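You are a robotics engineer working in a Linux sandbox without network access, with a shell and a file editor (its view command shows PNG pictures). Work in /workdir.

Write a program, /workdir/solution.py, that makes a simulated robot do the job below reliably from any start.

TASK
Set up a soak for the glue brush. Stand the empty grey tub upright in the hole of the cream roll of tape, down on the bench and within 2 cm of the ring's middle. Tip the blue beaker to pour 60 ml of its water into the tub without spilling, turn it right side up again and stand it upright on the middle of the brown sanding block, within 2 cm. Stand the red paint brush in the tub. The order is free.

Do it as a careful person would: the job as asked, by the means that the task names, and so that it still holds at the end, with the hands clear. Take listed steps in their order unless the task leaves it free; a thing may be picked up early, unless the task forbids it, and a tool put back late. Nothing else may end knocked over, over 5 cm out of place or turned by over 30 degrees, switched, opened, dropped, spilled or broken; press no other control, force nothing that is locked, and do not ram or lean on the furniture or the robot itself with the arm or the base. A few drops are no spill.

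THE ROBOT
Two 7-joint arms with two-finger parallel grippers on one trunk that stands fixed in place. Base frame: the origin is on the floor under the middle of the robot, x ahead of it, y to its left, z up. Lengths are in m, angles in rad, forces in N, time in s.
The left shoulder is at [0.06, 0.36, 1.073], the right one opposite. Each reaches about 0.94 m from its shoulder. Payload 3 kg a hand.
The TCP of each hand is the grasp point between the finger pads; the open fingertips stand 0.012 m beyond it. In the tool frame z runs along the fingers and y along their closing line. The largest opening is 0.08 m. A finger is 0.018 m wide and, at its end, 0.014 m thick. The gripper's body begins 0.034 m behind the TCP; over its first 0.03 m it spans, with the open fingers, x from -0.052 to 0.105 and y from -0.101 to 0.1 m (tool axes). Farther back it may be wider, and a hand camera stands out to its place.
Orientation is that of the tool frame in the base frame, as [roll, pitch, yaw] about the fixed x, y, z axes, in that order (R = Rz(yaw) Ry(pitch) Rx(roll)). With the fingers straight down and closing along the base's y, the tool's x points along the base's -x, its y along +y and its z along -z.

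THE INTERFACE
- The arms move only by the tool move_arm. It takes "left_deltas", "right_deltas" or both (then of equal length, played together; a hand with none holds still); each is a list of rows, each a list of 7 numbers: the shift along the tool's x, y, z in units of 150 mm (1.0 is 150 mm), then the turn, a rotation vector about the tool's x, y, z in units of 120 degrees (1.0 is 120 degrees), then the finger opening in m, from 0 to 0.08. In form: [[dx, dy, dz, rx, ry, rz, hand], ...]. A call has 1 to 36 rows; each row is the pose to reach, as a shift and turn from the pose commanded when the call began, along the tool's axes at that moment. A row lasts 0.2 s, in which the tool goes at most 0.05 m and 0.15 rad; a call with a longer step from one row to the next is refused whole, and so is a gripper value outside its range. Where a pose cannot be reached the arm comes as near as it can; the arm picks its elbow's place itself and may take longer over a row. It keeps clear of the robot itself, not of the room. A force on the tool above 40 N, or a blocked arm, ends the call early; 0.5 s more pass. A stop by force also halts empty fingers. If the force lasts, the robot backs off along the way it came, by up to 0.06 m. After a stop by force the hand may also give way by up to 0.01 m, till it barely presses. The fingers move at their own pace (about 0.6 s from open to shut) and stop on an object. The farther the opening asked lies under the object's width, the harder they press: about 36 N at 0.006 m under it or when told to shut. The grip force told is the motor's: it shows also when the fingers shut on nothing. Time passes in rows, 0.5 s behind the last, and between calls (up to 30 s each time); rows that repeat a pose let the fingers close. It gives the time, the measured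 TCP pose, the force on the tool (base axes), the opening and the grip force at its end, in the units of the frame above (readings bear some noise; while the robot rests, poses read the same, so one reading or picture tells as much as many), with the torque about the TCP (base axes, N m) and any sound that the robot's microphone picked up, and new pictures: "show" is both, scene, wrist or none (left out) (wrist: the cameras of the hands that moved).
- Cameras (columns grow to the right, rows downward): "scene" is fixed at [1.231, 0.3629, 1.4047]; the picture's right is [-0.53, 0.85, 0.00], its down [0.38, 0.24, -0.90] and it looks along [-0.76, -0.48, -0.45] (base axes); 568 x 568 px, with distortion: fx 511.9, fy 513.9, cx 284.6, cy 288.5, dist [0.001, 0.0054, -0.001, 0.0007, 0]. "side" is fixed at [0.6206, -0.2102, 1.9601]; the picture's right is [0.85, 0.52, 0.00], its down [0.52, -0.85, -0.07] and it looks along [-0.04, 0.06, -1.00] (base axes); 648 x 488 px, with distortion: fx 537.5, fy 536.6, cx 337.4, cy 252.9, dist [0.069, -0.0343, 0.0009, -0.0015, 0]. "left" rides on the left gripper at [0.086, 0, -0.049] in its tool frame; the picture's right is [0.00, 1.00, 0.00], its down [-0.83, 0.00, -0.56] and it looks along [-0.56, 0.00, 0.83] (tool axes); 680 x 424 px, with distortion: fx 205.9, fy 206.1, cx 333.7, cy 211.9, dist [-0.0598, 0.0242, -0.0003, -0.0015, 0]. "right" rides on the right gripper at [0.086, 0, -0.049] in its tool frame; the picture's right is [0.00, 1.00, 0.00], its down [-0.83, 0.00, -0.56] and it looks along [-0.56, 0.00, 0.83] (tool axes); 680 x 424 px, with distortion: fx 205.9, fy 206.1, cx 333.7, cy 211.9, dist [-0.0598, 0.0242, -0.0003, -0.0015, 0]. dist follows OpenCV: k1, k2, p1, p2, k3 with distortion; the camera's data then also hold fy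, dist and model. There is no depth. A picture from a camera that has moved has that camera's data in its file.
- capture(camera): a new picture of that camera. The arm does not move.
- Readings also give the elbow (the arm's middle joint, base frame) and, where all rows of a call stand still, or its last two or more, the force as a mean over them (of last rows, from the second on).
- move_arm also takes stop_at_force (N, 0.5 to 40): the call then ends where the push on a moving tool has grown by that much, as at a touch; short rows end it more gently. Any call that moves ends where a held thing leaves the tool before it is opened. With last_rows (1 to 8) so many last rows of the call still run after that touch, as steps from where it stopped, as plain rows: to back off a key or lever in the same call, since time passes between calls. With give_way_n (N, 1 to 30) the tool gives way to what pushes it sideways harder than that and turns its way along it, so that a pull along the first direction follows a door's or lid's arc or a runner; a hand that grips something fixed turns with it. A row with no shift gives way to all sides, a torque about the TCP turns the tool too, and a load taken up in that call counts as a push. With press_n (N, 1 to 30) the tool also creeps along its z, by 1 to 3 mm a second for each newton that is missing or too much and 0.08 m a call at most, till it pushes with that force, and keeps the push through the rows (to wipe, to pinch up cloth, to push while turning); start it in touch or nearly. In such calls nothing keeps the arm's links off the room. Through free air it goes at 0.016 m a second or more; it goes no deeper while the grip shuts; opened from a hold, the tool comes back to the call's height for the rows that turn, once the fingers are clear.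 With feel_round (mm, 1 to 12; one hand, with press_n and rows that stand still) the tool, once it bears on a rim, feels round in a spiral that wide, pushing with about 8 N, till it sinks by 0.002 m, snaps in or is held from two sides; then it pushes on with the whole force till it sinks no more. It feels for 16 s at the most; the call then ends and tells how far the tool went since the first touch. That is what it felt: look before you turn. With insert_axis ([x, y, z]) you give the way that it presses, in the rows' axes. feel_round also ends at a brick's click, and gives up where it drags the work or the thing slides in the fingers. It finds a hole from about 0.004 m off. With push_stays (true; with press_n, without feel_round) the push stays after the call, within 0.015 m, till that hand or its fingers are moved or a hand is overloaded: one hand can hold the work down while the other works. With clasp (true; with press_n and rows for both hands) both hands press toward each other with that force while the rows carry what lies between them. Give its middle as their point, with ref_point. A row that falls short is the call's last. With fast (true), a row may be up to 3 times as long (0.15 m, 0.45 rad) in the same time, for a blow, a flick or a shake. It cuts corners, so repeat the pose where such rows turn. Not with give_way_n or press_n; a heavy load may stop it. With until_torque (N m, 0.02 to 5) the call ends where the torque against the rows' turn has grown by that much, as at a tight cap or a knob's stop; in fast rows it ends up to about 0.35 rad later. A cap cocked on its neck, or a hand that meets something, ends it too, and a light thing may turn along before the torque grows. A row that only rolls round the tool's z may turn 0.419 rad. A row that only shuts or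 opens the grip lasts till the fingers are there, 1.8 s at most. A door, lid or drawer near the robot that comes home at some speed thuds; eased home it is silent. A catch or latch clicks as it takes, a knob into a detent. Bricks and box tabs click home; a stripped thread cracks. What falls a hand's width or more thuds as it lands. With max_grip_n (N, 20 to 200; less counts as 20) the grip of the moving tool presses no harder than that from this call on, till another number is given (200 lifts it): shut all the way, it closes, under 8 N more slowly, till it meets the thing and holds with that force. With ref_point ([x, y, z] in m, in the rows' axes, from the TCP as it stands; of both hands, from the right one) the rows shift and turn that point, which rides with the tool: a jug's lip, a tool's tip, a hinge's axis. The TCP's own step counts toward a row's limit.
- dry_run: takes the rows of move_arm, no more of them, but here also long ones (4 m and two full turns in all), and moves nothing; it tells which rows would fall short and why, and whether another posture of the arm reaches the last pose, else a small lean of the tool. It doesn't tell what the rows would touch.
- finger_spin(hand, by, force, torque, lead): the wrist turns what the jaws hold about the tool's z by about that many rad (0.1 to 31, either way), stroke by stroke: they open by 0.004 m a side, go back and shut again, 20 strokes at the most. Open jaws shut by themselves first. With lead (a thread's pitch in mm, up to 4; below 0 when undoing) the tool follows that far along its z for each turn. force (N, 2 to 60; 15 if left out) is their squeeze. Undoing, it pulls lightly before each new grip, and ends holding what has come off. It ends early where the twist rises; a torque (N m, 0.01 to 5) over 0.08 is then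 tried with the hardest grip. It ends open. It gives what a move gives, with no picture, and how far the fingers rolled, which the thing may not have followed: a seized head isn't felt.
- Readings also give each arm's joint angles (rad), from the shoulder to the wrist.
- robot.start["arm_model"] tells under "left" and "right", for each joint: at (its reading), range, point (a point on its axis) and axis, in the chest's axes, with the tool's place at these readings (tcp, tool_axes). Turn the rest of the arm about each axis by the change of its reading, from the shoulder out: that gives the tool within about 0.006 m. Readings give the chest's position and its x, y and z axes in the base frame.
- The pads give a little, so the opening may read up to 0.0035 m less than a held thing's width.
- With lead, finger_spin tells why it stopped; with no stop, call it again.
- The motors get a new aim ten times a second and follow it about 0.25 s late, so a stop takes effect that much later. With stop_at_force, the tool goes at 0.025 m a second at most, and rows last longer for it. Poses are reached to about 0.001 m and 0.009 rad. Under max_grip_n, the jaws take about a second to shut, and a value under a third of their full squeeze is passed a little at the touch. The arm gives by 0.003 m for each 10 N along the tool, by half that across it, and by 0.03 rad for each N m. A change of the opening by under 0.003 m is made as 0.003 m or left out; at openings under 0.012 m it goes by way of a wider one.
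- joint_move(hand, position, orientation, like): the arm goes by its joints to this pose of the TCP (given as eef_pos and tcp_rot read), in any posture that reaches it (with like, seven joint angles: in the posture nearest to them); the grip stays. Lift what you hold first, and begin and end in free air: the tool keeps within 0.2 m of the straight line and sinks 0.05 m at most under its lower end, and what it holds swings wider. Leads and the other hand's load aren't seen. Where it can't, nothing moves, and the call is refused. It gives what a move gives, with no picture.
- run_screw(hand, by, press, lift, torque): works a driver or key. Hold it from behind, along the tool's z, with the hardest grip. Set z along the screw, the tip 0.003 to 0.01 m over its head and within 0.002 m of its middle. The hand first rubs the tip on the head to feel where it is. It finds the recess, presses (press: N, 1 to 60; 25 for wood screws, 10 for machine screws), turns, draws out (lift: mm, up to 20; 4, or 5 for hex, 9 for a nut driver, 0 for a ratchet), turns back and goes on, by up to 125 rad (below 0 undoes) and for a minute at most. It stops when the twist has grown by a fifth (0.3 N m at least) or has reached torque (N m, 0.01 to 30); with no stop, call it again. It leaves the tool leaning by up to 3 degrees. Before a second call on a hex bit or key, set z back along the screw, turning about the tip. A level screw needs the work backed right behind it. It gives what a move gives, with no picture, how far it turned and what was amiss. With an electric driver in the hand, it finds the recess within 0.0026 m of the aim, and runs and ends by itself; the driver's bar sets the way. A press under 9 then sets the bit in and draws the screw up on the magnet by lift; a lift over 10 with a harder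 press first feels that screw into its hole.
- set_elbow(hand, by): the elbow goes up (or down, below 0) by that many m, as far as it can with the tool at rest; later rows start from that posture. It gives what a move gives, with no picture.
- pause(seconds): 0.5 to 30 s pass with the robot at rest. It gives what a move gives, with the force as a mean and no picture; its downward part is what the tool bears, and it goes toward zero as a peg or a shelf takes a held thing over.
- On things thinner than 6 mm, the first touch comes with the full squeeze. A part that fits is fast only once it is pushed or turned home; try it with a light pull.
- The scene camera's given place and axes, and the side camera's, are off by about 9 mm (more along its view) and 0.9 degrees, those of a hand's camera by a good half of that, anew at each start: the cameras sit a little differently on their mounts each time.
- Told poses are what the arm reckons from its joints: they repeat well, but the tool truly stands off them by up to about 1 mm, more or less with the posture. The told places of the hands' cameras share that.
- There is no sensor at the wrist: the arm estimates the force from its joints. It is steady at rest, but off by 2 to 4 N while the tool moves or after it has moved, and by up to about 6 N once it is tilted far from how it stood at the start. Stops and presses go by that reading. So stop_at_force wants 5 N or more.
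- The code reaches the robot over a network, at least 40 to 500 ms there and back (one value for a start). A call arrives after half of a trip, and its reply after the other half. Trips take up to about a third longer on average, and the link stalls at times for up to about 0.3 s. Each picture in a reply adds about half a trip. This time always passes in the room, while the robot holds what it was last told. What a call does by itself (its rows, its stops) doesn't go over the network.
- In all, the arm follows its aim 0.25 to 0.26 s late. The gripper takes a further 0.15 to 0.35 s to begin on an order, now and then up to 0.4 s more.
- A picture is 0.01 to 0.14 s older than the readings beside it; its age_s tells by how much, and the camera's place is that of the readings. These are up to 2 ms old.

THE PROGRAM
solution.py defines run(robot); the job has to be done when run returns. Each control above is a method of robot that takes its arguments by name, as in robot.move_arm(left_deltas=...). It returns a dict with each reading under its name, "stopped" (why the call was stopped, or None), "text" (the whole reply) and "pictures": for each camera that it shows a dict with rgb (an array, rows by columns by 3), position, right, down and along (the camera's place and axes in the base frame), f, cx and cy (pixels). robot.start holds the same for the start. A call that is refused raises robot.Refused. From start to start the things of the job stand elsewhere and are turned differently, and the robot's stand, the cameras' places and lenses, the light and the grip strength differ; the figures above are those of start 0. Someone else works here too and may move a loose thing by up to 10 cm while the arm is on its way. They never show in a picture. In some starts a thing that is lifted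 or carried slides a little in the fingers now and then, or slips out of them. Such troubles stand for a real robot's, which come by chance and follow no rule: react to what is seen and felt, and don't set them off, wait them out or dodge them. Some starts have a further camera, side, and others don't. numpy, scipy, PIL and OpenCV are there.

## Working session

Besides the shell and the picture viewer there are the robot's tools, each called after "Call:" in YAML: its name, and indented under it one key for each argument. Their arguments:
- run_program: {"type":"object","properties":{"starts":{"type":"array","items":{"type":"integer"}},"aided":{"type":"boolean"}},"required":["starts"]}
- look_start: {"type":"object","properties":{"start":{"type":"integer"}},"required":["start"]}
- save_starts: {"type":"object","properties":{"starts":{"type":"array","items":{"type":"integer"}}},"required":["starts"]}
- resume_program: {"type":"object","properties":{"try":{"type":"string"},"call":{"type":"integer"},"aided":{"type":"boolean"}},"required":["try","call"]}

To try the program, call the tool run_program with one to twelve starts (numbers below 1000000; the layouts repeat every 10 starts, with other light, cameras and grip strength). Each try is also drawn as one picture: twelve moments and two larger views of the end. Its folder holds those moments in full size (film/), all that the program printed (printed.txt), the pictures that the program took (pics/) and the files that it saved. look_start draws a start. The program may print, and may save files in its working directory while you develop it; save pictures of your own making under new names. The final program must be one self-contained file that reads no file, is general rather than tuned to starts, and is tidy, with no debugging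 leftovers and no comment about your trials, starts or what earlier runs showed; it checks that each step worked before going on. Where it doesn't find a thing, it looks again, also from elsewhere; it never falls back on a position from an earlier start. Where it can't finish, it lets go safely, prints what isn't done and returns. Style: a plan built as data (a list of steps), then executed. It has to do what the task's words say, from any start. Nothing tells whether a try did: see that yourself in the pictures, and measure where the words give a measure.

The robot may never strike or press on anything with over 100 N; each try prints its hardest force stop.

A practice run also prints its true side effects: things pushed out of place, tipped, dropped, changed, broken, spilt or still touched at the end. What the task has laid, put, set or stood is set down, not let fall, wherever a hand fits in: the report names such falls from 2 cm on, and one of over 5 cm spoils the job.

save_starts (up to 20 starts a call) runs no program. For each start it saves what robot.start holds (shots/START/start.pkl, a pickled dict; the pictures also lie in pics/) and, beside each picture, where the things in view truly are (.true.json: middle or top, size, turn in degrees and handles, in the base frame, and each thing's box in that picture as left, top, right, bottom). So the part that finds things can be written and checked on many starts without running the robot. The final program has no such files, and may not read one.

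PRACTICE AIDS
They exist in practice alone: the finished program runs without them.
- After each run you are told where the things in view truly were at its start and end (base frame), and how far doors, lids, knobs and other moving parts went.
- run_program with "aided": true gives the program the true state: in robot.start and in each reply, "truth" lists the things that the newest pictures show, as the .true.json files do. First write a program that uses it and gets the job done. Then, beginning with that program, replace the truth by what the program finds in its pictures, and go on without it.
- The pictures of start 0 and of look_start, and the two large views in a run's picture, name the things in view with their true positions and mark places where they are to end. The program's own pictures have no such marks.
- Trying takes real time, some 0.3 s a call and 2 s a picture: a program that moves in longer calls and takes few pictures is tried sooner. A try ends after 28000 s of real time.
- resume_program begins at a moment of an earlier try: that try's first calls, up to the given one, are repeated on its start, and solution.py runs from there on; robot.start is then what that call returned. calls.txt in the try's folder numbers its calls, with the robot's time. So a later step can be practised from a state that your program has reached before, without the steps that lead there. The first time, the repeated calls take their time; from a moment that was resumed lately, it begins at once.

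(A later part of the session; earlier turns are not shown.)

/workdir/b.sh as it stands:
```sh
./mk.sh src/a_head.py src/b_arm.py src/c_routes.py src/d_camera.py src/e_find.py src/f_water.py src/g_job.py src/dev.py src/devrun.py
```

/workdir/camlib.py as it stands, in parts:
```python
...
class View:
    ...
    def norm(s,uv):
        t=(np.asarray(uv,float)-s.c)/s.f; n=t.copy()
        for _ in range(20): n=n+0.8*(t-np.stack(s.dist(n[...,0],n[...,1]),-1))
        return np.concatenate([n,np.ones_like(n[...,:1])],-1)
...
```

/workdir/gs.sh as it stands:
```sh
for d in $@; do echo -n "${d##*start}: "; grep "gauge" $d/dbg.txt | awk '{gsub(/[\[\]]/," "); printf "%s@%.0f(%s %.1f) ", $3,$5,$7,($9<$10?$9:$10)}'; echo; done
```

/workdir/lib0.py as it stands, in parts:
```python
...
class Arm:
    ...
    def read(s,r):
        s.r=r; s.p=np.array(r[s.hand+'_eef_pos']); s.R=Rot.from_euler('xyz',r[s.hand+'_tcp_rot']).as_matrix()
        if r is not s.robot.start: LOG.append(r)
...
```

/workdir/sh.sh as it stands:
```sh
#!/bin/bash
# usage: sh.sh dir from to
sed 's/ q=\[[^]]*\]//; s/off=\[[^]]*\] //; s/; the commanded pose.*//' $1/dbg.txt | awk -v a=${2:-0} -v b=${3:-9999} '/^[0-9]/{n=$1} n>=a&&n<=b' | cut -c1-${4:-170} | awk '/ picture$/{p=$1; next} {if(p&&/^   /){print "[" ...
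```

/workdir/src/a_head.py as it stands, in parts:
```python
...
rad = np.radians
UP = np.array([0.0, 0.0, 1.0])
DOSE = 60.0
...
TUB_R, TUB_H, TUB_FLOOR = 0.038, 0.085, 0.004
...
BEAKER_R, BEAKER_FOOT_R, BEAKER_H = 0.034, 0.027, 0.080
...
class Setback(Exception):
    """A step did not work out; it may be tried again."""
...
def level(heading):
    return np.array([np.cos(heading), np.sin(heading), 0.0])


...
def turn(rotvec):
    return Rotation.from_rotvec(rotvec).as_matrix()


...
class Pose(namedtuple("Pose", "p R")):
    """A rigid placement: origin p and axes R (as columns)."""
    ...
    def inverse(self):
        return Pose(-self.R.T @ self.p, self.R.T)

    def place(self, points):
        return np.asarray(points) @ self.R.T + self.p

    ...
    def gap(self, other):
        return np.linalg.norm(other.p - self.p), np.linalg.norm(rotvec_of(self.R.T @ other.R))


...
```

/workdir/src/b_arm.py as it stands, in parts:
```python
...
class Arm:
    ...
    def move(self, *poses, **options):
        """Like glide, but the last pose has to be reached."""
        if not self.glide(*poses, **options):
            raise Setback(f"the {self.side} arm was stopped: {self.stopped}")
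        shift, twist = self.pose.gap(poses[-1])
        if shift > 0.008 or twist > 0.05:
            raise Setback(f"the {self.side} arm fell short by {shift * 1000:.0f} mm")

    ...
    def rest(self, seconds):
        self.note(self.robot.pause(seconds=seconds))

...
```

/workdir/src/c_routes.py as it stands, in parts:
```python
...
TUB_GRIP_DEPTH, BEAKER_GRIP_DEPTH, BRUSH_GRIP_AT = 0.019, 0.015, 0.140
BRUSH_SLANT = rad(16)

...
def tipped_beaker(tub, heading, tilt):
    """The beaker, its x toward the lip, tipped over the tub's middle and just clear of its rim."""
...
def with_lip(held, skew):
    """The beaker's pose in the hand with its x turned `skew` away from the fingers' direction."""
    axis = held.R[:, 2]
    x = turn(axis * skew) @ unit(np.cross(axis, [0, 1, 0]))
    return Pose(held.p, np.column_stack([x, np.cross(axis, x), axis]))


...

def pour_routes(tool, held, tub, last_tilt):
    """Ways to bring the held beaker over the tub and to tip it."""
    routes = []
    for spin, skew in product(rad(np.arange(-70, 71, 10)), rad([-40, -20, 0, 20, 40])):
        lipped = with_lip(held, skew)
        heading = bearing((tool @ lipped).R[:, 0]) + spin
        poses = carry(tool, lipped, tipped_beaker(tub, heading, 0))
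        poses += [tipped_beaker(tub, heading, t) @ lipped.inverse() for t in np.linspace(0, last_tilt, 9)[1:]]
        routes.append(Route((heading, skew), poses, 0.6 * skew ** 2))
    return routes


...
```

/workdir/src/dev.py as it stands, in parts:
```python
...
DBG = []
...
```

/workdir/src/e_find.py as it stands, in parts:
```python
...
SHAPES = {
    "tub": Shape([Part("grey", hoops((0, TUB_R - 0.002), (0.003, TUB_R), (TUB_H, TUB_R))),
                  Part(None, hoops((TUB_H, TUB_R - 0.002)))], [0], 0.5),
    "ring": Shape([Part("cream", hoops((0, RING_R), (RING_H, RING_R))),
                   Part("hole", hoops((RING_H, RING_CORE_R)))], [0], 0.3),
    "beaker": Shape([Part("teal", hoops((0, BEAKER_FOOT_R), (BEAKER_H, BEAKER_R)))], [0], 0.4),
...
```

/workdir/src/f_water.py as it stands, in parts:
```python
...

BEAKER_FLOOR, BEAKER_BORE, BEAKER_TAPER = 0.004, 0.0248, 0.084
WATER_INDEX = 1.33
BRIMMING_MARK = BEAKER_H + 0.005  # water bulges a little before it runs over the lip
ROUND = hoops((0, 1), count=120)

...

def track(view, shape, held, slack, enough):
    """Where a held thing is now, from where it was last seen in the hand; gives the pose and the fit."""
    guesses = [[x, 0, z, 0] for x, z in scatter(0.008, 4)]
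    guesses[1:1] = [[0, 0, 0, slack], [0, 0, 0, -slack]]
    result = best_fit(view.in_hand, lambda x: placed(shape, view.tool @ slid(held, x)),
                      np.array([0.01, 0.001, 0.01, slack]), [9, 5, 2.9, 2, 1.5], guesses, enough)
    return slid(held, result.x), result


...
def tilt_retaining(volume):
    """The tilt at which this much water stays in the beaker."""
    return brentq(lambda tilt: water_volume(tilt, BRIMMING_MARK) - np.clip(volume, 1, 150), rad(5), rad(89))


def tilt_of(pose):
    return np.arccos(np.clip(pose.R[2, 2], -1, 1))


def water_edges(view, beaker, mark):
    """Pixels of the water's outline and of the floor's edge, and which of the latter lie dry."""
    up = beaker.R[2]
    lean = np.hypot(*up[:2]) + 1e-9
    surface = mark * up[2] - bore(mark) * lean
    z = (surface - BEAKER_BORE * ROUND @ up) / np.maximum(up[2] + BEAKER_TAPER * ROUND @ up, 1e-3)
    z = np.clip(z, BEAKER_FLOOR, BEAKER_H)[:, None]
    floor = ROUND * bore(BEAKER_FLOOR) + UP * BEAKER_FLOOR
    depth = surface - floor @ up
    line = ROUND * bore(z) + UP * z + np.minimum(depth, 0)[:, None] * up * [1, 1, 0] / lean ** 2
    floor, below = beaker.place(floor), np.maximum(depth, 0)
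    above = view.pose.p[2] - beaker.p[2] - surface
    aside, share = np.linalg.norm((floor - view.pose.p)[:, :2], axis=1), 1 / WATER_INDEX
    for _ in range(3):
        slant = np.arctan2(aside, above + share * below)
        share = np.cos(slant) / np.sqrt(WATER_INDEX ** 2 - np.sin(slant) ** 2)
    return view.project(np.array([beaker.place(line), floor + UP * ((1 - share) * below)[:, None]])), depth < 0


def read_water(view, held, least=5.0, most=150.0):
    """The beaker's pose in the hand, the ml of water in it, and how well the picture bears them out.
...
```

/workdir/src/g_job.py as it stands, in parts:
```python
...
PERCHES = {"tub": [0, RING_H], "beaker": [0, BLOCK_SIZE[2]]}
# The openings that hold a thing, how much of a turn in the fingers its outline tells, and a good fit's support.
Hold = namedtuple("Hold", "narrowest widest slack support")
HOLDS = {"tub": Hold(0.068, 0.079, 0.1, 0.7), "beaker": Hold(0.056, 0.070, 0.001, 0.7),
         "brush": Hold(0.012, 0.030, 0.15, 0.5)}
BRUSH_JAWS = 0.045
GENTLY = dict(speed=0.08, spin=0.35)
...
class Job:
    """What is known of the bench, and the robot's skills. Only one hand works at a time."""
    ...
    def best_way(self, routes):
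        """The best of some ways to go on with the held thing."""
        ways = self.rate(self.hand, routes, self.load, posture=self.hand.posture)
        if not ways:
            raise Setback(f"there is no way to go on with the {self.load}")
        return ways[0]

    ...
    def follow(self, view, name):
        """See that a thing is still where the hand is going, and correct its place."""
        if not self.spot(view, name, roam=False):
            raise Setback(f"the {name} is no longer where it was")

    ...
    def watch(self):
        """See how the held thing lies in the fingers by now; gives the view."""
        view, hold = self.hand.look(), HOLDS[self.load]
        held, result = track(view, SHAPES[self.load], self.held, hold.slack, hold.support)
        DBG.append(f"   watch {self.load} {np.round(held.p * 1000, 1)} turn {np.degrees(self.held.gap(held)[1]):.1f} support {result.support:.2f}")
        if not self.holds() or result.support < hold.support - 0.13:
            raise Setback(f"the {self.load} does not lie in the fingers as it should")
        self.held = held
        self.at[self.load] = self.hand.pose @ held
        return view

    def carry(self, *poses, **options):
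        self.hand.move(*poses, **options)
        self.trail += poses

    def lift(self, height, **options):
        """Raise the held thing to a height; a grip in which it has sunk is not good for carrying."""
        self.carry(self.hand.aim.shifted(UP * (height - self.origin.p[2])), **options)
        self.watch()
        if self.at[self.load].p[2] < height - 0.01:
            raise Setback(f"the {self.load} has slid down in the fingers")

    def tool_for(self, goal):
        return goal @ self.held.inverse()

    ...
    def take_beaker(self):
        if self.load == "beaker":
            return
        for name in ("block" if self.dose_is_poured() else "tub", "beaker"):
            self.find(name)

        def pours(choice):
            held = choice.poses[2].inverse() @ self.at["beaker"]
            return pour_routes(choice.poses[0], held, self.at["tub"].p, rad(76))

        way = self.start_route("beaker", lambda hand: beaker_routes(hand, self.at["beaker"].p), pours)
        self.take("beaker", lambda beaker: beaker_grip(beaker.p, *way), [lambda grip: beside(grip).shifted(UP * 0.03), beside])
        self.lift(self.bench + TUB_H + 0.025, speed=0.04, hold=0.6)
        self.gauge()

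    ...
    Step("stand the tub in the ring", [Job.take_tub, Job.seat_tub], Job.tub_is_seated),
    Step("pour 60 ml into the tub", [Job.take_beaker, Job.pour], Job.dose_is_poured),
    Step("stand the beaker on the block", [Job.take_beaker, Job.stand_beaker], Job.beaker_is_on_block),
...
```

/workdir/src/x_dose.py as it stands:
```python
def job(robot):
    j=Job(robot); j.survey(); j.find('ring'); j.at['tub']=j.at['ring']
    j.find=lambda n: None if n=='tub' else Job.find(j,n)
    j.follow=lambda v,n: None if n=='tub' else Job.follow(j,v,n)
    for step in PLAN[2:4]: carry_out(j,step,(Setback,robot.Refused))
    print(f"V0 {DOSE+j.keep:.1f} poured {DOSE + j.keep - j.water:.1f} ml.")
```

```bash
cd /workdir; cp src/g_job.py src/g_job.old; python3 - <<'EOF'
s=open('src/g_job.py').read()
a=s.index("        self.lift(self.bench + TUB_H + 0.025, speed=0.04, hold=0.6)\n")
b=s.index("        for _ in range(3):\n            before = self.at[\"block\"].p")
new='''        self.lift(self.bench + TUB_H + 0.025, speed=0.04)

    def gauge(self, least=5.0, most=150.0):
        """The ml of water in the held beaker, or None if unclear; the surface also shows a turn in the fingers."""
        view = self.watch()
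        held, volume, evidence = read_water(view, self.held, least, most)
        if held.gap(self.held)[1] > rad(4):
            held = track(view, SHAPES["beaker"], held, HOLDS["beaker"])[0]
            held, volume, evidence = read_water(view, held, least, most)
        DBG.append(f"   gauge V {volume:.1f} tilt {np.degrees(tilt_of(self.hand.pose @ self.held)):.1f} turn {np.degrees(self.held.gap(held)[1]):.1f} evidence {np.round(evidence, 2)}")
        if evidence.min() < 0.25:
            return None
        if held.gap(self.held)[1] > rad(4):
            self.held, self.at["beaker"] = held, self.hand.pose @ held
        return volume

    def gauge_upright(self):
        """Let the water come to rest and read it, with the beaker held level."""
        for wait in (1, 6, 6, 6):
            self.hand.rest(wait)
            volume, beaker = self.gauge(), self.at["beaker"]
            if tilt_of(beaker) > rad(3):
                self.hand.move(self.tool_for(Pose(beaker.p, levelled(beaker.R))), **GENTLY)
            elif volume:
                return volume
        raise Setback("the water's level is not to be seen")

    def tip(self, tilt, spin=0.3, hold=0.0):
        """Bring the beaker to a tilt, its lip staying over the tub."""
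        heading, skew = self.pouring
        lipped = with_lip(self.held, skew)
        now = tilt_of(self.hand.aim @ lipped)
        tilts = np.linspace(now, tilt, 2 + int(abs(tilt - now) / rad(5)))[1:]
        self.hand.move(*[tipped_beaker(self.at["tub"].p, heading, t) @ lipped.inverse() for t in tilts],
                       speed=0.08, spin=spin, hold=hold)

    def bring_beaker(self):
        """Carry the beaker to the tub and work out how much water has to stay in it."""
        first = self.gauge_upright()
        way = self.best_way(pour_routes(self.hand.aim, self.held, self.at["tub"].p))
        self.pouring = way.tag
        self.carry(*way.poses[:6], **GENTLY)
        self.water = (first + self.gauge_upright()) / 2
        if self.keep is None:
            self.keep = self.water - DOSE + TIPPED_SURPLUS

    def pour(self):
        """Tip the beaker in shrinking steps, reading after each what is left in it."""
        mouth, lag = self.held.place(UP * BEAKER_H), 0.0
        try:
            self.tip(min(rad(50), tilt_retaining(self.water) - rad(8)), hold=0.4)
            self.follow(self.watch(), "tub")
            if np.linalg.norm(self.held.place(UP * BEAKER_H) - mouth) > 0.003:
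                self.tip(0, hold=2)
                self.gauge_upright()
                self.tip(min(rad(50), tilt_retaining(self.water) - rad(8)))
            for _ in range(8):
                if self.dose_is_poured():
                    break
                excess = self.water - self.keep
                target = self.keep + (min(14, excess / 2) if excess > 18 else 0)
                self.tip(tilt_retaining(target) + lag, spin=0.1, hold=2)
                tool = self.hand.pose
                volume = self.gauge(most=self.water + 3) if target < LEGIBLE_TIPPED else None
                if volume is None:
                    self.tip(0, hold=6)
                self.water = volume or self.gauge_upright()
                lag = np.clip(tilt_of(tool @ self.held) - tilt_retaining(self.water), -rad(4), rad(4))
                DBG.append(f"   target {target:.1f} got {self.water:.1f} lag {np.degrees(lag):.1f}")
        finally:
            if self.holds():
                self.tip(0)

    def dose_is_poured(self):
        return self.keep is not None and self.water < self.keep + 3

    def stand_beaker(self):
'''
s=s[:a]+new+s[b:]
s=s.replace('pour_routes(choice.poses[0], held, self.at["tub"].p, rad(76))','pour_routes(choice.poses[0], held, self.at["tub"].p)')
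s=s.replace('track(view, SHAPES[self.load], self.held, hold.slack, hold.support)','track(view, SHAPES[self.load], self.held, hold)')
s=s.replace('[Job.take_beaker, Job.pour]','[Job.take_beaker, Job.bring_beaker, Job.pour]')
a=s.index("# The openings that hold a thing"); b=s.index("BRUSH_JAWS = ")
holds=s[a:b]; s=s[:a]+s[b:]
open('src/g_job.py','w').write(s)

w=open('src/f_water.py').read()
w=w.replace("BEAKER_FLOOR, BEAKER_BORE, BEAKER_TAPER =", holds+"\nBEAKER_FLOOR, BEAKER_BORE, BEAKER_TAPER =",1)
w=w.replace("ROUND = hoops","LEGIBLE_TIPPED = 60.0  # with more water than this, the tipped beaker's floor shows too little\nTIPPED_SURPLUS = 2.0  # the same water reads as this much more in the tipped beaker\nROUND = hoops",1)
w=w.replace("def track(view, shape, held, slack, enough):","def track(view, shape, held, hold):")
w=w.replace("[[0, 0, 0, slack], [0, 0, 0, -slack]]","[[0, 0, 0, hold.slack], [0, 0, 0, -hold.slack]]")
w=w.replace("np.array([0.01, 0.001, 0.01, slack]), [9, 5, 2.9, 2, 1.5], guesses, enough)","np.array([0.01, 0.001, 0.01, hold.slack]), [9, 5, 2.9, 2, 1.5], guesses, hold.support)")
w=w.replace('''def water_edges(''','''def levelled(axes):
    """The nearest axes whose z points up."""
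    return turn(np.cross(axes[:, 2], UP) / np.sinc(np.arccos(min(1, axes[2, 2])) / np.pi)) @ axes


def water_edges(''',1)
open('src/f_water.py','w').write(w)

r=open('src/c_routes.py').read()
r=r.replace("def pour_routes(tool, held, tub, last_tilt):","def pour_routes(tool, held, tub):").replace("np.linspace(0, last_tilt, 9)","np.linspace(0, LAST_TILT, 9)").replace("BRUSH_SLANT = rad(16)","BRUSH_SLANT, LAST_TILT = rad(16), rad(76)")
open('src/c_routes.py','w').write(r)

x=open('src/x_dose.py').read()
x=x.replace('V0 {DOSE+j.keep:.1f} poured {DOSE + j.keep - j.water:.1f}','V0 {DOSE+j.keep-2:.1f} poured {DOSE + j.keep - j.water:.1f}')
open('src/x_dose.py','w').write(x)
EOF
sed -n '/def stand_beaker/,/def beaker_is_on_block/p' src/g_job.py
./mk.sh src/a_head.py src/b_arm.py src/c_routes.py src/d_camera.py src/e_find.py src/f_water.py src/g_job.py src/x_dose.py src/dev.py src/devrun.py
```

```text
    def stand_beaker(self):
        for _ in range(3):
            before = self.at["block"].p
            way = self.best_way(set_down_routes(self.hand.aim, self.held, before + UP * BLOCK_SIZE[2]))
            self.carry(*way.poses[:6], **GENTLY)
            if not self.spot(self.watch(), "block"):
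                raise Setback("the block is no longer where it was")
            if apart(before, self.at["block"].p) < 0.015:
                break
        goal = Pose(self.at["block"].p + UP * BLOCK_SIZE[2], turn(UP * way.tag))
        self.carry(way.poses[6].shifted(self.at["block"].p - before), **GENTLY)
        self.hand.move(goal.shifted(UP * 0.025) @ with_lip(self.held, 0).inverse(), hold=0.6, **GENTLY)
        self.gauge(self.water - 8, self.water + 8)
        goal = Pose(goal.p, goal.R @ with_lip(self.held, 0).R.T @ self.held.R)
        if self.lower(goal, 6) > 0.008:
            raise Setback("the beaker met something above the block")
        self.at["beaker"] = goal
        self.release()

    def beaker_is_on_block(self):
built 1456 lines
```

Call:
run_program:
  starts: [20,21,23,27,35,36,42,49]
  aided: true

```text
start 20: the program ran to its end; ended at 122 s after 67 calls; force stops 0; side effects: spilled 55 ml or g; something was spilt; picture: runs/017_start20/film.png
truly, at the start (base frame, m): glue tub middle [0.594, -0.304, 0.893], turned 177.0 degrees; workbench top top [0.952, -0.05, 0.85], turned -180.0 degrees; water beaker middle [0.763, 0.109, 0.89], turned -119.0 degrees; sanding block middle [0.619, 0.197, 0.865], turned 156.0 degrees; paint brush middle [0.732, -0.461, 0.857], turned -128.0 degrees; masking tape middle [0.749, -0.042, 0.862], turned -180.0 degrees
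truly, at the end (base frame, m): glue tub middle [0.594, -0.304, 0.893], turned 177.0 degrees; workbench top top [0.952, -0.05, 0.85], turned -180.0 degrees; water beaker middle [0.617, 0.195, 0.92], turned -105.0 degrees; sanding block middle [0.619, 0.197, 0.865], turned 156.0 degrees; paint brush middle [0.732, -0.461, 0.857], turned -128.0 degrees; masking tape middle [0.749, -0.042, 0.862], turned -180.0 degrees; runner screw middle [0.872, 0.06, 0.86], turned -91.0 degrees; left bench drawer middle [0.756, 0.23, 0.729], slid to 0.0 (shut 0.0, open 0.38); cam bolt middle [0.924, 0.16, 0.874], turned -89.0 degrees; bolted drawer front middle [0.917, 0.295, 0.856], turned -89.0 degrees; drawer runner middle [0.871, -0.05, 0.867], turned -91.0 degrees; runner screw middle [0.87, -0.05, 0.86], turned -91.0 degrees; runner side panel middle [0.89, -0.05, 0.856], turned -91.0 degrees; cam bolt middle [0.92, 0.431, 0.874], turned -89.0 degrees
truly, parts that move: left bench drawer slides from 0 (shut) to 380 (open) mm: 0 at the start, 0 to 0 on the way, 0 at the end; drawer box right wheel turns from 0 (shut) to 360 (open) degrees: 0 at the start, 0 to 0 on the way, 0 at the end; side panel runner roller turns from 0 (shut) to 360 (open) degrees: 0 at the start, 0 to 0 on the way, 0 at the end; clutch collar turns from 0 (shut) to 315 (open) degrees: 315 at the start, 315 to 315 on the way, 315 at the end; screwdriver bit turns from 0 (shut) to 360 (open) degrees: 0 at the start, 0 to 0 on the way, 0 at the end; right bench drawer slides from 0 (shut) to 380 (open) mm: 0 at the start, 0 to 0 on the way, 0 at the end; screwdriver trigger slides from 0 (shut) to 7 (open) mm: -0 at the start, -0 to -0 on the way, -0 at the end; direction switch slides from 0 (shut) to 12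 (open) mm: 0 at the start, 0 to 0 on the way, 0 at the end
V0 101.0 poured 57.5 ml.

start 21: the program ran to its end; ended at 154 s after 86 calls; force stops 0; side effects: spilled 62 ml or g; something was spilt; picture: runs/017_start21/film.png
truly, at the start (base frame, m): glue tub middle [0.752, -0.197, 0.893], turned 58.0 degrees; workbench top top [0.952, 0.0, 0.85], turned -180.0 degrees; water beaker middle [0.596, 0.187, 0.89], turned 160.0 degrees; sanding block middle [0.741, 0.338, 0.865], turned -36.0 degrees; paint brush middle [0.711, -0.558, 0.857], turned 106.0 degrees; masking tape middle [0.678, 0.038, 0.862], turned -180.0 degrees
truly, at the end (base frame, m): glue tub middle [0.752, -0.197, 0.893], turned 58.0 degrees; workbench top top [0.952, 0.0, 0.85], turned -180.0 degrees; water beaker middle [0.739, 0.338, 0.92], turned -176.0 degrees; sanding block middle [0.741, 0.338, 0.865], turned -36.0 degrees; paint brush middle [0.711, -0.558, 0.857], turned 106.0 degrees; bolted drawer front middle [0.917, 0.345, 0.856], turned -89.0 degrees; cam bolt middle [0.924, 0.21, 0.874], turned -89.0 degrees; cam bolt middle [0.92, 0.481, 0.874], turned -89.0 degrees; left bench drawer middle [0.756, 0.28, 0.729], slid to 0.0 (shut 0.0, open 0.38); drawer box right wheel middle [0.919, 0.542, 0.864], turned to 0.0 degrees (shut 0.0, open 360.0); cross-head screwdriver middle [1.035, 0.34, 0.863], turned 93.0 degrees; masking tape middle [0.678, 0.038, 0.862], turned -180.0 degrees; direction switch middle [1.083, 0.124, 1.044], slid to 0.0 (shut 0.0, open 0.012); drawer runner middle [0.871, 0.0, 0.867], turned -91.0 degrees; frontless drawer box middle [0.939, 0.69, 1.0], turned -90.0 degrees; cordless screwdriver middle [1.082, 0.121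, 0.967], turned -98.0 degrees
truly, parts that move: left bench drawer slides from 0 (shut) to 380 (open) mm: 0 at the start, 0 to 0 on the way, 0 at the end; right cam lock turns from 0 (shut) to 185 (open) degrees: 0 at the start, 0 to 0 on the way, 0 at the end; drawer box right wheel turns from 0 (shut) to 360 (open) degrees: 0 at the start, 0 to 0 on the way, 0 at the end; direction switch slides from 0 (shut) to 12 (open) mm: 0 at the start, 0 to 0 on the way, 0 at the end; side panel runner roller turns from 0 (shut) to 360 (open) degrees: 0 at the start, 0 to 0 on the way, 0 at the end; screwdriver bit turns from 0 (shut) to 360 (open) degrees: 0 at the start, 0 to 0 on the way, 0 at the end; clutch collar turns from 0 (shut) to 315 (open) degrees: 315 at the start, 315 to 315 on the way, 315 at the end; screwdriver trigger slides from 0 (shut) to 7 (open) mm: -0 at the start, -0 to -0 on the way, -0 at the end
Setback in 'pour 60 ml into the tub': the beaker has slid down in the fingers
V0 88.7 poured 61.9 ml.

start 23: the program ran to its end; ended at 122 s after 65 calls; force stops 0; side effects: spilled 57 ml or g; something was spilt; picture: runs/017_start23/film.png
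truly, at the start (base frame, m): glue tub middle [0.685, -0.196, 0.893], turned -149.0 degrees; workbench top top [0.902, -0.05, 0.85], turned -180.0 degrees; water beaker middle [0.581, 0.157, 0.89], turned 87.0 degrees; sanding block middle [0.618, 0.279, 0.865], turned 110.0 degrees; paint brush middle [0.599, -0.568, 0.857], turned 47.0 degrees; drawer knob middle [0.867, -0.385, 0.871], turned -89.0 degrees; inspection sticker middle [0.823, -0.485, 0.862], turned -83.0 degrees; masking tape middle [0.687, 0.105, 0.862], turned -180.0 degrees; side panel runner roller middle [0.818, -0.186, 0.868], turned to 0.0 degrees (shut 0.0, open 360.0); plain drawer front middle [0.867, -0.385, 0.856], turned -89.0 degrees
truly, at the end (base frame, m): glue tub middle [0.685, -0.196, 0.893], turned -149.0 degrees; workbench top top [0.902, -0.05, 0.85], turned -180.0 degrees; water beaker middle [0.616, 0.281, 0.92], turned 67.0 degrees; sanding block middle [0.618, 0.279, 0.865], turned 110.0 degrees; paint brush middle [0.599, -0.568, 0.857], turned 47.0 degrees; masking tape middle [0.687, 0.105, 0.862], turned -180.0 degrees; bolted drawer front middle [0.867, 0.295, 0.856], turned -89.0 degrees; cam bolt middle [0.874, 0.16, 0.874], turned -89.0 degrees; left bench drawer middle [0.706, 0.23, 0.729], slid to 0.0 (shut 0.0, open 0.38); cam bolt middle [0.87, 0.431, 0.874], turned -89.0 degrees; drawer box right wheel middle [0.869, 0.492, 0.864], turned to 0.0 degrees (shut 0.0, open 360.0); right cam lock middle [0.919, 0.503, 1.118], turned to 0.0 degrees (shut 0.0, open 185.0); cross-head screwdriver middle [0.985, 0.29, 0.863], turned 93.0 degrees; drawer runner middle [0.821, -0.05, 0.867], turned -91.0 degrees; inspection sticker middle [0.823, -0.485, 0.862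], turned -83.0 degrees; runner side panel middle [0.84, -0.05, 0.856], turned -91.0 degrees
truly, parts that move: side panel runner roller turns from 0 (shut) to 360 (open) degrees: 0 at the start, 0 to 0 on the way, 0 at the end; right cam lock turns from 0 (shut) to 185 (open) degrees: 0 at the start, 0 to 0 on the way, 0 at the end; left bench drawer slides from 0 (shut) to 380 (open) mm: 0 at the start, 0 to 0 on the way, 0 at the end; drawer box right wheel turns from 0 (shut) to 360 (open) degrees: 0 at the start, 0 to 0 on the way, 0 at the end; direction switch slides from 0 (shut) to 12 (open) mm: 0 at the start, 0 to 0 on the way, 0 at the end; clutch collar turns from 0 (shut) to 315 (open) degrees: 315 at the start, 315 to 315 on the way, 315 at the end; screwdriver bit turns from 0 (shut) to 360 (open) degrees: 0 at the start, 0 to 0 on the way, 0 at the end; screwdriver trigger slides from 0 (shut) to 7 (open) mm: -0 at the start, -0 to -0 on the way, -0 at the end
V0 85.5 poured 57.6 ml.

start 27: the program ran to its end; ended at 133 s after 73 calls; force stops 0; side effects: spilled 56 ml or g; something was spilt; picture: runs/017_start27/film.png
truly, at the start (base frame, m): glue tub middle [0.63, -0.183, 0.893], turned -88.0 degrees; workbench top top [0.902, 0.0, 0.85], turned -180.0 degrees; water beaker middle [0.542, 0.224, 0.89], turned -121.0 degrees; sanding block middle [0.567, 0.37, 0.865], turned 165.0 degrees; paint brush middle [0.609, -0.356, 0.857], turned 102.0 degrees; masking tape middle [0.678, -0.066, 0.862], turned -180.0 degrees; runner screw middle [0.822, 0.11, 0.86], turned -91.0 degrees; drawer knob middle [0.867, -0.335, 0.871], turned -89.0 degrees
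truly, at the end (base frame, m): glue tub middle [0.63, -0.183, 0.893], turned -88.0 degrees; workbench top top [0.902, 0.0, 0.85], turned -180.0 degrees; water beaker middle [0.565, 0.368, 0.92], turned -112.0 degrees; sanding block middle [0.567, 0.37, 0.865], turned 165.0 degrees; paint brush middle [0.609, -0.356, 0.857], turned 102.0 degrees; bolted drawer front middle [0.867, 0.345, 0.856], turned -89.0 degrees; left bench drawer middle [0.706, 0.28, 0.729], slid to 0.0 (shut 0.0, open 0.38); cam bolt middle [0.87, 0.481, 0.874], turned -89.0 degrees; cam bolt middle [0.874, 0.21, 0.874], turned -89.0 degrees; drawer box right wheel middle [0.869, 0.542, 0.864], turned to 0.0 degrees (shut 0.0, open 360.0); right cam lock middle [0.919, 0.553, 1.118], turned to 0.0 degrees (shut 0.0, open 185.0); runner screw middle [0.822, 0.11, 0.86], turned -91.0 degrees; inspection sticker middle [0.823, -0.435, 0.862], turned -83.0 degrees
truly, parts that move: right cam lock turns from 0 (shut) to 185 (open) degrees: 0 at the start, 0 to 0 on the way, 0 at the end; left bench drawer slides from 0 (shut) to 380 (open) mm: 0 at the start, 0 to 0 on the way, 0 at the end; drawer box right wheel turns from 0 (shut) to 360 (open) degrees: 0 at the start, 0 to 0 on the way, 0 at the end; side panel runner roller turns from 0 (shut) to 360 (open) degrees: 0 at the start, 0 to 0 on the way, 0 at the end; clutch collar turns from 0 (shut) to 315 (open) degrees: 315 at the start, 315 to 315 on the way, 315 at the end; screwdriver bit turns from 0 (shut) to 360 (open) degrees: 0 at the start, 0 to 0 on the way, 0 at the end; direction switch slides from 0 (shut) to 12 (open) mm: 0 at the start, 0 to 0 on the way, 0 at the end; right bench drawer slides from 0 (shut) to 380 (open) mm: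 0 at the start, 0 to 0 on the way, 0 at the end
V0 97.8 poured 57.3 ml.

start 35: the program ran to its end; ended at 123 s after 67 calls; force stops 0; side effects: spilled 57 ml or g; something was spilt; picture: runs/017_start35/film.png
truly, at the start (base frame, m): glue tub middle [0.765, -0.289, 0.893], turned -102.0 degrees; workbench top top [1.002, -0.05, 0.85], turned -180.0 degrees; water beaker middle [0.681, 0.081, 0.89], turned 123.0 degrees; sanding block middle [0.796, 0.331, 0.865], turned 75.0 degrees; paint brush middle [0.712, -0.454, 0.857], turned 177.0 degrees
truly, at the end (base frame, m): glue tub middle [0.765, -0.289, 0.893], turned -102.0 degrees; workbench top top [1.002, -0.05, 0.85], turned -180.0 degrees; water beaker middle [0.794, 0.328, 0.92], turned 159.0 degrees; sanding block middle [0.796, 0.331, 0.865], turned 75.0 degrees; paint brush middle [0.712, -0.454, 0.857], turned 177.0 degrees; bolted drawer front middle [0.967, 0.295, 0.856], turned -89.0 degrees; cam bolt middle [0.97, 0.431, 0.874], turned -89.0 degrees; right cam lock middle [1.019, 0.503, 1.118], turned to 0.0 degrees (shut 0.0, open 185.0); drawer box right wheel middle [0.969, 0.492, 0.864], turned to 0.0 degrees (shut 0.0, open 360.0); cam bolt middle [0.974, 0.16, 0.874], turned -89.0 degrees; left bench drawer middle [0.806, 0.23, 0.729], slid to 0.0 (shut 0.0, open 0.38); cross-head screwdriver middle [1.085, 0.29, 0.863], turned 93.0 degrees; frontless drawer box middle [0.989, 0.64, 1.0], turned -90.0 degrees; cordless screwdriver middle [1.132, 0.071, 0.967], turned -98.0 degrees; rubber mallet middle [1.127, 0.63, 0.879], turned -90.0 degrees; drawer runner middle [0.921, -0.05, 0.867], turned -91.0 degrees
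truly, parts that move: left bench drawer slides from 0 (shut) to 380 (open) mm: 0 at the start, 0 to 0 on the way, 0 at the end; drawer box right wheel turns from 0 (shut) to 360 (open) degrees: 0 at the start, 0 to 0 on the way, 0 at the end; right cam lock turns from 0 (shut) to 185 (open) degrees: 0 at the start, 0 to 0 on the way, 0 at the end; side panel runner roller turns from 0 (shut) to 360 (open) degrees: 0 at the start, 0 to 0 on the way, 0 at the end; right bench drawer slides from 0 (shut) to 380 (open) mm: 0 at the start, 0 to 0 on the way, 0 at the end; screwdriver bit turns from 0 (shut) to 360 (open) degrees: 0 at the start, 0 to 0 on the way, 0 at the end; clutch collar turns from 0 (shut) to 315 (open) degrees: 315 at the start, 315 to 315 on the way, 315 at the end; screwdriver trigger slides from 0 (shut) to 7 (open) mm: -0 at the start, -0 to -0 on the way, -0 at the end
V0 90.0 poured 58.7 ml.

start 36: the program ran to its end; ended at 122 s after 67 calls; force stops 0; side effects: spilled 55 ml or g; something was spilt; picture: runs/017_start36/film.png
truly, at the start (base frame, m): glue tub middle [0.586, -0.205, 0.893], turned 20.0 degrees; workbench top top [0.902, 0.0, 0.85], turned -180.0 degrees; water beaker middle [0.718, 0.094, 0.89], turned -173.0 degrees; sanding block middle [0.653, 0.35, 0.865], turned -56.0 degrees; paint brush middle [0.549, -0.455, 0.857], turned -123.0 degrees
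truly, at the end (base frame, m): glue tub middle [0.586, -0.205, 0.893], turned 20.0 degrees; workbench top top [0.902, 0.0, 0.85], turned -180.0 degrees; water beaker middle [0.649, 0.35, 0.92], turned -138.0 degrees; sanding block middle [0.653, 0.35, 0.865], turned -56.0 degrees; paint brush middle [0.549, -0.455, 0.857], turned -123.0 degrees; bolted drawer front middle [0.867, 0.345, 0.856], turned -89.0 degrees; cam bolt middle [0.87, 0.481, 0.874], turned -89.0 degrees; cam bolt middle [0.874, 0.21, 0.874], turned -89.0 degrees; left bench drawer middle [0.706, 0.28, 0.729], slid to 0.0 (shut 0.0, open 0.38); drawer box right wheel middle [0.869, 0.542, 0.864], turned to 0.0 degrees (shut 0.0, open 360.0); cross-head screwdriver middle [0.985, 0.34, 0.863], turned 93.0 degrees; frontless drawer box middle [0.889, 0.69, 1.0], turned -90.0 degrees; drawer runner middle [0.821, 0.0, 0.867], turned -91.0 degrees; inspection sticker middle [0.823, -0.435, 0.862], turned -83.0 degrees; runner side panel middle [0.84, 0.0, 0.856], turned -91.0 degrees; direction switch middle [1.033, 0.124, 1.044], slid to 0.0 (shut 0.0, open 0.012)
truly, parts that move: right cam lock turns from 0 (shut) to 185 (open) degrees: 0 at the start, 0 to 0 on the way, 0 at the end; left bench drawer slides from 0 (shut) to 380 (open) mm: 0 at the start, 0 to 0 on the way, 0 at the end; drawer box right wheel turns from 0 (shut) to 360 (open) degrees: 0 at the start, 0 to 0 on the way, 0 at the end; direction switch slides from 0 (shut) to 12 (open) mm: 0 at the start, 0 to 0 on the way, 0 at the end; screwdriver trigger slides from 0 (shut) to 7 (open) mm: -0 at the start, -0 to -0 on the way, -0 at the end; side panel runner roller turns from 0 (shut) to 360 (open) degrees: 0 at the start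, 0 to 0 on the way, 0 at the end; clutch collar turns from 0 (shut) to 315 (open) degrees: 315 at the start, 315 to 315 on the way, 315 at the end; screwdriver bit turns from 0 (shut) to 360 (open) degrees: 0 at the start, 0 to 0 on the way, 0 at the end
V0 95.1 poured 57.5 ml.

start 42: the program ran to its end; ended at 119 s after 67 calls; force stops 0; side effects: spilled 59 ml or g; something was spilt; picture: runs/017_start42/film.png
truly, at the start (base frame, m): glue tub middle [0.72, -0.164, 0.893], turned 66.0 degrees; workbench top top [1.002, 0.0, 0.85], turned -180.0 degrees; water beaker middle [0.721, 0.095, 0.89], turned 94.0 degrees; sanding block middle [0.753, 0.368, 0.865], turned 165.0 degrees; paint brush middle [0.683, -0.342, 0.857], turned -176.0 degrees; masking tape middle [0.663, -0.015, 0.862], turned -180.0 degrees
truly, at the end (base frame, m): glue tub middle [0.72, -0.164, 0.893], turned 66.0 degrees; workbench top top [1.002, 0.0, 0.85], turned -180.0 degrees; water beaker middle [0.75, 0.367, 0.92], turned 112.0 degrees; sanding block middle [0.753, 0.368, 0.865], turned 165.0 degrees; paint brush middle [0.683, -0.342, 0.857], turned -176.0 degrees; bolted drawer front middle [0.967, 0.345, 0.856], turned -89.0 degrees; cam bolt middle [0.97, 0.481, 0.874], turned -89.0 degrees; cam bolt middle [0.974, 0.21, 0.874], turned -89.0 degrees; drawer box right wheel middle [0.969, 0.542, 0.864], turned to 0.0 degrees (shut 0.0, open 360.0); left bench drawer middle [0.806, 0.28, 0.729], slid to 0.0 (shut 0.0, open 0.38); runner screw middle [0.922, 0.11, 0.86], turned -91.0 degrees; cross-head screwdriver middle [1.085, 0.34, 0.863], turned 93.0 degrees; frontless drawer box middle [0.989, 0.69, 1.0], turned -90.0 degrees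; masking tape middle [0.663, -0.015, 0.862], turned 180.0 degrees; drawer runner middle [0.921, 0.0, 0.867], turned -91.0 degrees; runner screw middle [0.92, 0.0, 0.86], turned -91.0 degrees
truly, parts that move: left bench drawer slides from 0 (shut) to 380 (open) mm: 0 at the start, 0 to 0 on the way, 0 at the end; drawer box right wheel turns from 0 (shut) to 360 (open) degrees: 0 at the start, 0 to 0 on the way, 0 at the end; right cam lock turns from 0 (shut) to 185 (open) degrees: 0 at the start, 0 to 0 on the way, 0 at the end; side panel runner roller turns from 0 (shut) to 360 (open) degrees: 0 at the start, 0 to 0 on the way, 0 at the end; right bench drawer slides from 0 (shut) to 380 (open) mm: 0 at the start, 0 to 0 on the way, 0 at the end; clutch collar turns from 0 (shut) to 315 (open) degrees: 315 at the start, 315 to 315 on the way, 315 at the end; screwdriver bit turns from 0 (shut) to 360 (open) degrees: 0 at the start, 0 to 0 on the way, 0 at the end; direction switch slides from 0 (shut) to 12 (open) mm: 0 at the start, 0 to 0 on the way, 0 at the end
V0 81.7 poured 58.7 ml.

start 49: the program ran to its end; ended at 147 s after 83 calls; force stops 0; side effects: spilled 58 ml or g; something was spilt; picture: runs/017_start49/film.png
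truly, at the start (base frame, m): glue tub middle [0.796, -0.156, 0.893], turned -160.0 degrees; workbench top top [1.002, 0.05, 0.85], turned 180.0 degrees; water beaker middle [0.74, 0.307, 0.89], turned -84.0 degrees; sanding block middle [0.809, 0.442, 0.865], turned 111.0 degrees; paint brush middle [0.66, -0.394, 0.857], turned 82.0 degrees; masking tape middle [0.7, -0.02, 0.862], turned 180.0 degrees
truly, at the end (base frame, m): glue tub middle [0.796, -0.156, 0.893], turned -160.0 degrees; workbench top top [1.002, 0.05, 0.85], turned 180.0 degrees; water beaker middle [0.808, 0.442, 0.92], turned -44.0 degrees; sanding block middle [0.809, 0.442, 0.865], turned 111.0 degrees; paint brush middle [0.66, -0.394, 0.857], turned 82.0 degrees; bolted drawer front middle [0.967, 0.395, 0.856], turned -89.0 degrees; cam bolt middle [0.97, 0.53, 0.874], turned -89.0 degrees; drawer box right wheel middle [0.969, 0.592, 0.864], turned to 0.0 degrees (shut 0.0, open 360.0); cam bolt middle [0.974, 0.259, 0.874], turned -89.0 degrees; left bench drawer middle [0.806, 0.33, 0.729], slid to 0.0 (shut 0.0, open 0.38); cross-head screwdriver middle [1.085, 0.39, 0.863], turned 93.0 degrees; frontless drawer box middle [0.99, 0.74, 1.0], turned -90.0 degrees; rubber mallet middle [1.127, 0.73, 0.879], turned -90.0 degrees; direction switch middle [1.133, 0.174, 1.044], slid to 0.0 (shut 0.0, open 0.012); cordless screwdriver middle [1.132, 0.171, 0.967], turned -98.0 degrees
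truly, parts that move: left bench drawer slides from 0 (shut) to 380 (open) mm: 0 at the start, 0 to 0 on the way, 0 at the end; drawer box right wheel turns from 0 (shut) to 360 (open) degrees: 0 at the start, 0 to 0 on the way, 0 at the end; right cam lock turns from 0 (shut) to 185 (open) degrees: 0 at the start, 0 to 0 on the way, 0 at the end; direction switch slides from 0 (shut) to 12 (open) mm: 0 at the start, 0 to 0 on the way, 0 at the end; side panel runner roller turns from 0 (shut) to 360 (open) degrees: 0 at the start, 0 to 0 on the way, 0 at the end; right bench drawer slides from 0 (shut) to 380 (open) mm: 0 at the start, 0 to 0 on the way, 0 at the end; screwdriver bit turns from 0 (shut) to 360 (open) degrees: 0 at the start, 0 to 0 on the way, 0 at the end; clutch collar turns from 0 (shut) to 315 (open) degrees: 315 at the start, 315 to 315 on the way, 315 at the end
Setback in 'pour 60 ml into the tub': the left arm was stopped: stopped in row 12 (left hand): the held thing left the tool; the commanded pose is now the measured one
V0 90.5 poured 59.8 ml.
```

```bash
cd /workdir; for d in runs/017_*; do echo -n "${d##*start}: "; grep -E "target" $d/dbg.txt | awk '{printf "%s->%s(%s) ", $2,$4,$6}'; echo; done; bash gs.sh runs/017_*
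```

```text
20: 57.0->60.3(0.6) 43.0->45.6(1.3) 
21: 44.7->48.0(1.0) 30.7->28.7(0.3) 
23: 41.5->41.3(0.0) 27.5->29.8(0.7) 
27: 53.8->57.3(0.9) 39.8->42.5(1.4) 
35: 46.0->47.1(0.4) 32.0->33.2(0.8) 
36: 51.1->49.3(-0.6) 37.1->39.6(0.2) 
42: 37.7->40.5(0.6) 23.7->25.0(1.1) 
49: 46.5->49.6(0.7) 32.5->32.7(1.0) 
20: 100.6@0(0.8 0.4) 101.5@0(1.2 0.4) 60.3@62(1.1 0.3) 45.6@67(1.3 0.5) 46.2@0(0.8 0.3) 
21: 87.3@0(0.3 0.5) 90.1@0(0.6 0.5) 48.0@66(0.9 0.5) 28.7@71(0.7 0.5) 29.4@0(0.9 0.3) 
23: 84.5@0(0.9 0.6) 86.4@0(1.0 0.5) 41.3@67(0.8 0.5) 29.8@71(0.7 0.5) 29.7@0(0.4 0.4) 
27: 97.6@0(0.5 0.4) 97.9@0(0.8 0.4) 57.3@63(1.0 0.3) 42.5@68(1.0 0.5) 44.9@0(1.3 0.5) 
35: 89.6@0(3.3 0.4) 90.4@0(3.2 0.5) 47.1@65(3.7 0.5) 33.2@70(3.6 0.6) 34.5@0(1.5 0.3) 
36: 95.6@0(0.6 0.4) 94.6@0(0.8 0.4) 49.3@64(0.5 0.4) 39.6@67(0.3 0.5) 40.0@0(5.2 0.2) 
42: 82.0@0(0.5 0.5) 81.3@0(0.7 0.4) 40.5@68(1.2 0.5) 25.0@73(1.2 0.5) 23.1@0(2.4 0.3) 
49: 90.2@0(0.7 0.4) 90.8@0(0.6 0.4) 49.6@65(0.8 0.4) 32.7@70(0.7 0.5) 34.5@0(1.4 0.3) 
```

```bash
cd /workdir; grep -n SETBACK runs/017_start49/dbg.txt runs/017_start21/dbg.txt; ./sh.sh runs/017_start49 40 56 210; echo; ./sh.sh runs/017_start21 42 56 210; grep -h SETBACK runs/01[3-7]_*/dbg.txt | cut -c1-110 | sed 's/row [0-9]*/row N/' | sort | uniq -c
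```

```text
runs/017_start49/dbg.txt:48:SETBACK the left arm was stopped: stopped in row 12 (left hand): the held thing left the tool; the commanded pose is now the measured one
runs/017_start21/dbg.txt:47:SETBACK the beaker has slid down in the fingers
40 take_beaker l t=67.4 [0.7389 0.31   0.9976] o=0.0449 g=0.0 F=[-2.6, -2.8, 0.0] ['stopped in row 12 (left hand): the held thing left the tool
SETBACK the left arm was stopped: stopped in row 12 (left hand): the held thing left the tool
41 let_go l t=69.5 [0.7388 0.31   0.9975] o=0.08 g=0.1 F=[-2.5, -2.8, 0.4] []
42 let_go l t=71.7 [0.7295 0.3437 1.0177] o=0.08 g=0.0 F=[-3.0, -3.9, -0.2] []
43 let_go l t=73.0 [0.7296 0.3436 1.0509] o=0.08 g=0.0 F=[-3.4, -1.8, -1.7] []
44 take_beaker l t=75.3 [0.7396 0.3091 1.0514] o=0.08 g=0.0 F=[0.0, -2.4, 1.6] []
[45]   spot beaker again [0.7388 0.3088 0.8508] support 0.39 seen 1.00 moved 1.3
   spot beaker search [0.731  0.3005 0.8504] score 0.61 support 0.83 seen 1.00
   spot beaker search [0.7181 0.2966 0.8808] score 0.24 support 0.42 seen 1.00
46 take_beaker l t=78.8 [0.7236 0.3257 1.0676] o=0.08 g=0.0 F=[-3.2, -2.9, 1.3] []
[47]   spot beaker again [0.7317 0.2997 0.8505] support 0.81 seen 1.00 moved 1.1
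48 take_beaker l t=80.7 [0.7254 0.3251 0.9882] o=0.08 g=0.1 F=[-3.8, -2.8, 0.8] []
[49]   spot beaker again [0.7314 0.2996 0.8501] support 0.87 seen 1.00 moved 0.2
50 take_beaker l t=81.8 [0.7245 0.3248 0.9583] o=0.08 g=0.0 F=[-4.0, -2.4, -0.7] []
[51]   spot beaker again [0.7314 0.2994 0.8498] support 0.85 seen 1.00 moved 0.2
52 take_beaker l t=83.0 [0.7247 0.325  0.9579] o=0.08 g=0.1 F=[-4.4, -2.6, -1.2] []
53 take_beaker l t=85.4 [0.7301 0.3043 0.9154] o=0.08 g=0.0 F=[-2.7, -3.2, 1.5] []
54 take_beaker l t=87.3 [0.7301 0.3044 0.9155] o=0.0653 g=44.2 F=[-2.5, -3.1, 1.4] []
[55]   watch beaker [-53.6  -0.2  36.6] turn 0.0 support 0.90
56 take_beaker l t=91.4 [0.73   0.3037 1.0251] o=0.0653 g=43.9 F=[-3.2, -2.5, 0.2] []

42 let_go l t=72.6 [0.5967 0.187  0.9392] o=0.0658 g=39.0 F=[-4.2, 1.1, -1.9] []
43 let_go l t=74.6 [0.5972 0.1868 0.9353] o=0.0658 g=38.9 F=[-4.7, 0.5, -1.1] ["stopped in row 7 (left hand): the force on the tool changed by as much as was asked
44 let_go l t=76.0 [0.5968 0.1876 0.9352] o=0.0797 g=0.0 F=[-5.1, 0.8, -1.2] []
45 let_go l t=78.2 [0.5835 0.2199 0.9547] o=0.0797 g=0.0 F=[-4.6, -0.9, -2.1] []
46 let_go l t=80.2 [0.5841 0.2197 1.0509] o=0.0797 g=0.1 F=[-4.8, -0.2, -1.0] []
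47 take_beaker l t=83.0 [0.5996 0.187  1.0503] o=0.0797 g=0.0 F=[-2.1, 0.2, -1.8] []
[48]   spot beaker again [0.5911 0.1873 0.8538] support 0.54 seen 1.00 moved 7.8
   spot beaker search [0.5926 0.1858 0.85  ] score 0.55 support 0.98 seen 1.00
   spot beaker search [0.5777 0.1844 0.8804] score 0.25 support 0.34 seen 1.00
49 take_beaker l t=87.0 [0.5822 0.2106 1.0683] o=0.0797 g=0.1 F=[-4.1, -0.5, -2.9] []
[50]   spot beaker again [0.5931 0.1862 0.8502] support 0.90 seen 1.00 moved 0.7
51 take_beaker l t=89.0 [0.5834 0.211  0.9873] o=0.0797 g=0.0 F=[-5.1, -0.1, -1.2] []
[52]   spot beaker again [0.5937 0.1862 0.8502] support 0.95 seen 1.00 moved 0.6
53 take_beaker l t=90.3 [0.5842 0.2109 0.9578] o=0.0797 g=0.0 F=[-4.5, 0.7, -1.8] []
[54]   spot beaker again [0.5936 0.1859 0.8505] support 0.94 seen 1.00 moved 0.3
55 take_beaker l t=91.5 [0.5844 0.211  0.9578] o=0.0797 g=0.1 F=[-4.8, 0.8, -1.5] []
56 take_beaker l t=94.0 [0.5913 0.1911 0.9156] o=0.0797 g=0.1 F=[-4.4, 0.4, -1.7] []
      1 SETBACK the beaker has slid down in the fingers
      4 SETBACK the brush has been moved
      4 SETBACK the left arm was stopped: stopped in row N (left hand): the held thing left the tool; the commanded p
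      1 SETBACK the right arm fell short by 11 mm
      1 SETBACK the right arm was stopped: stopped in row N (right hand): the held thing left the tool; the commanded
      5 SETBACK the right arm was stopped: stopped in row N (right hand): the held thing left the tool; the commanded 
      1 SETBACK the ring has been moved
      1 SETBACK the tub does not lie in the fingers as it should
      3 SETBACK the tub has been moved
      8 SETBACK the tub is no longer where it was
```

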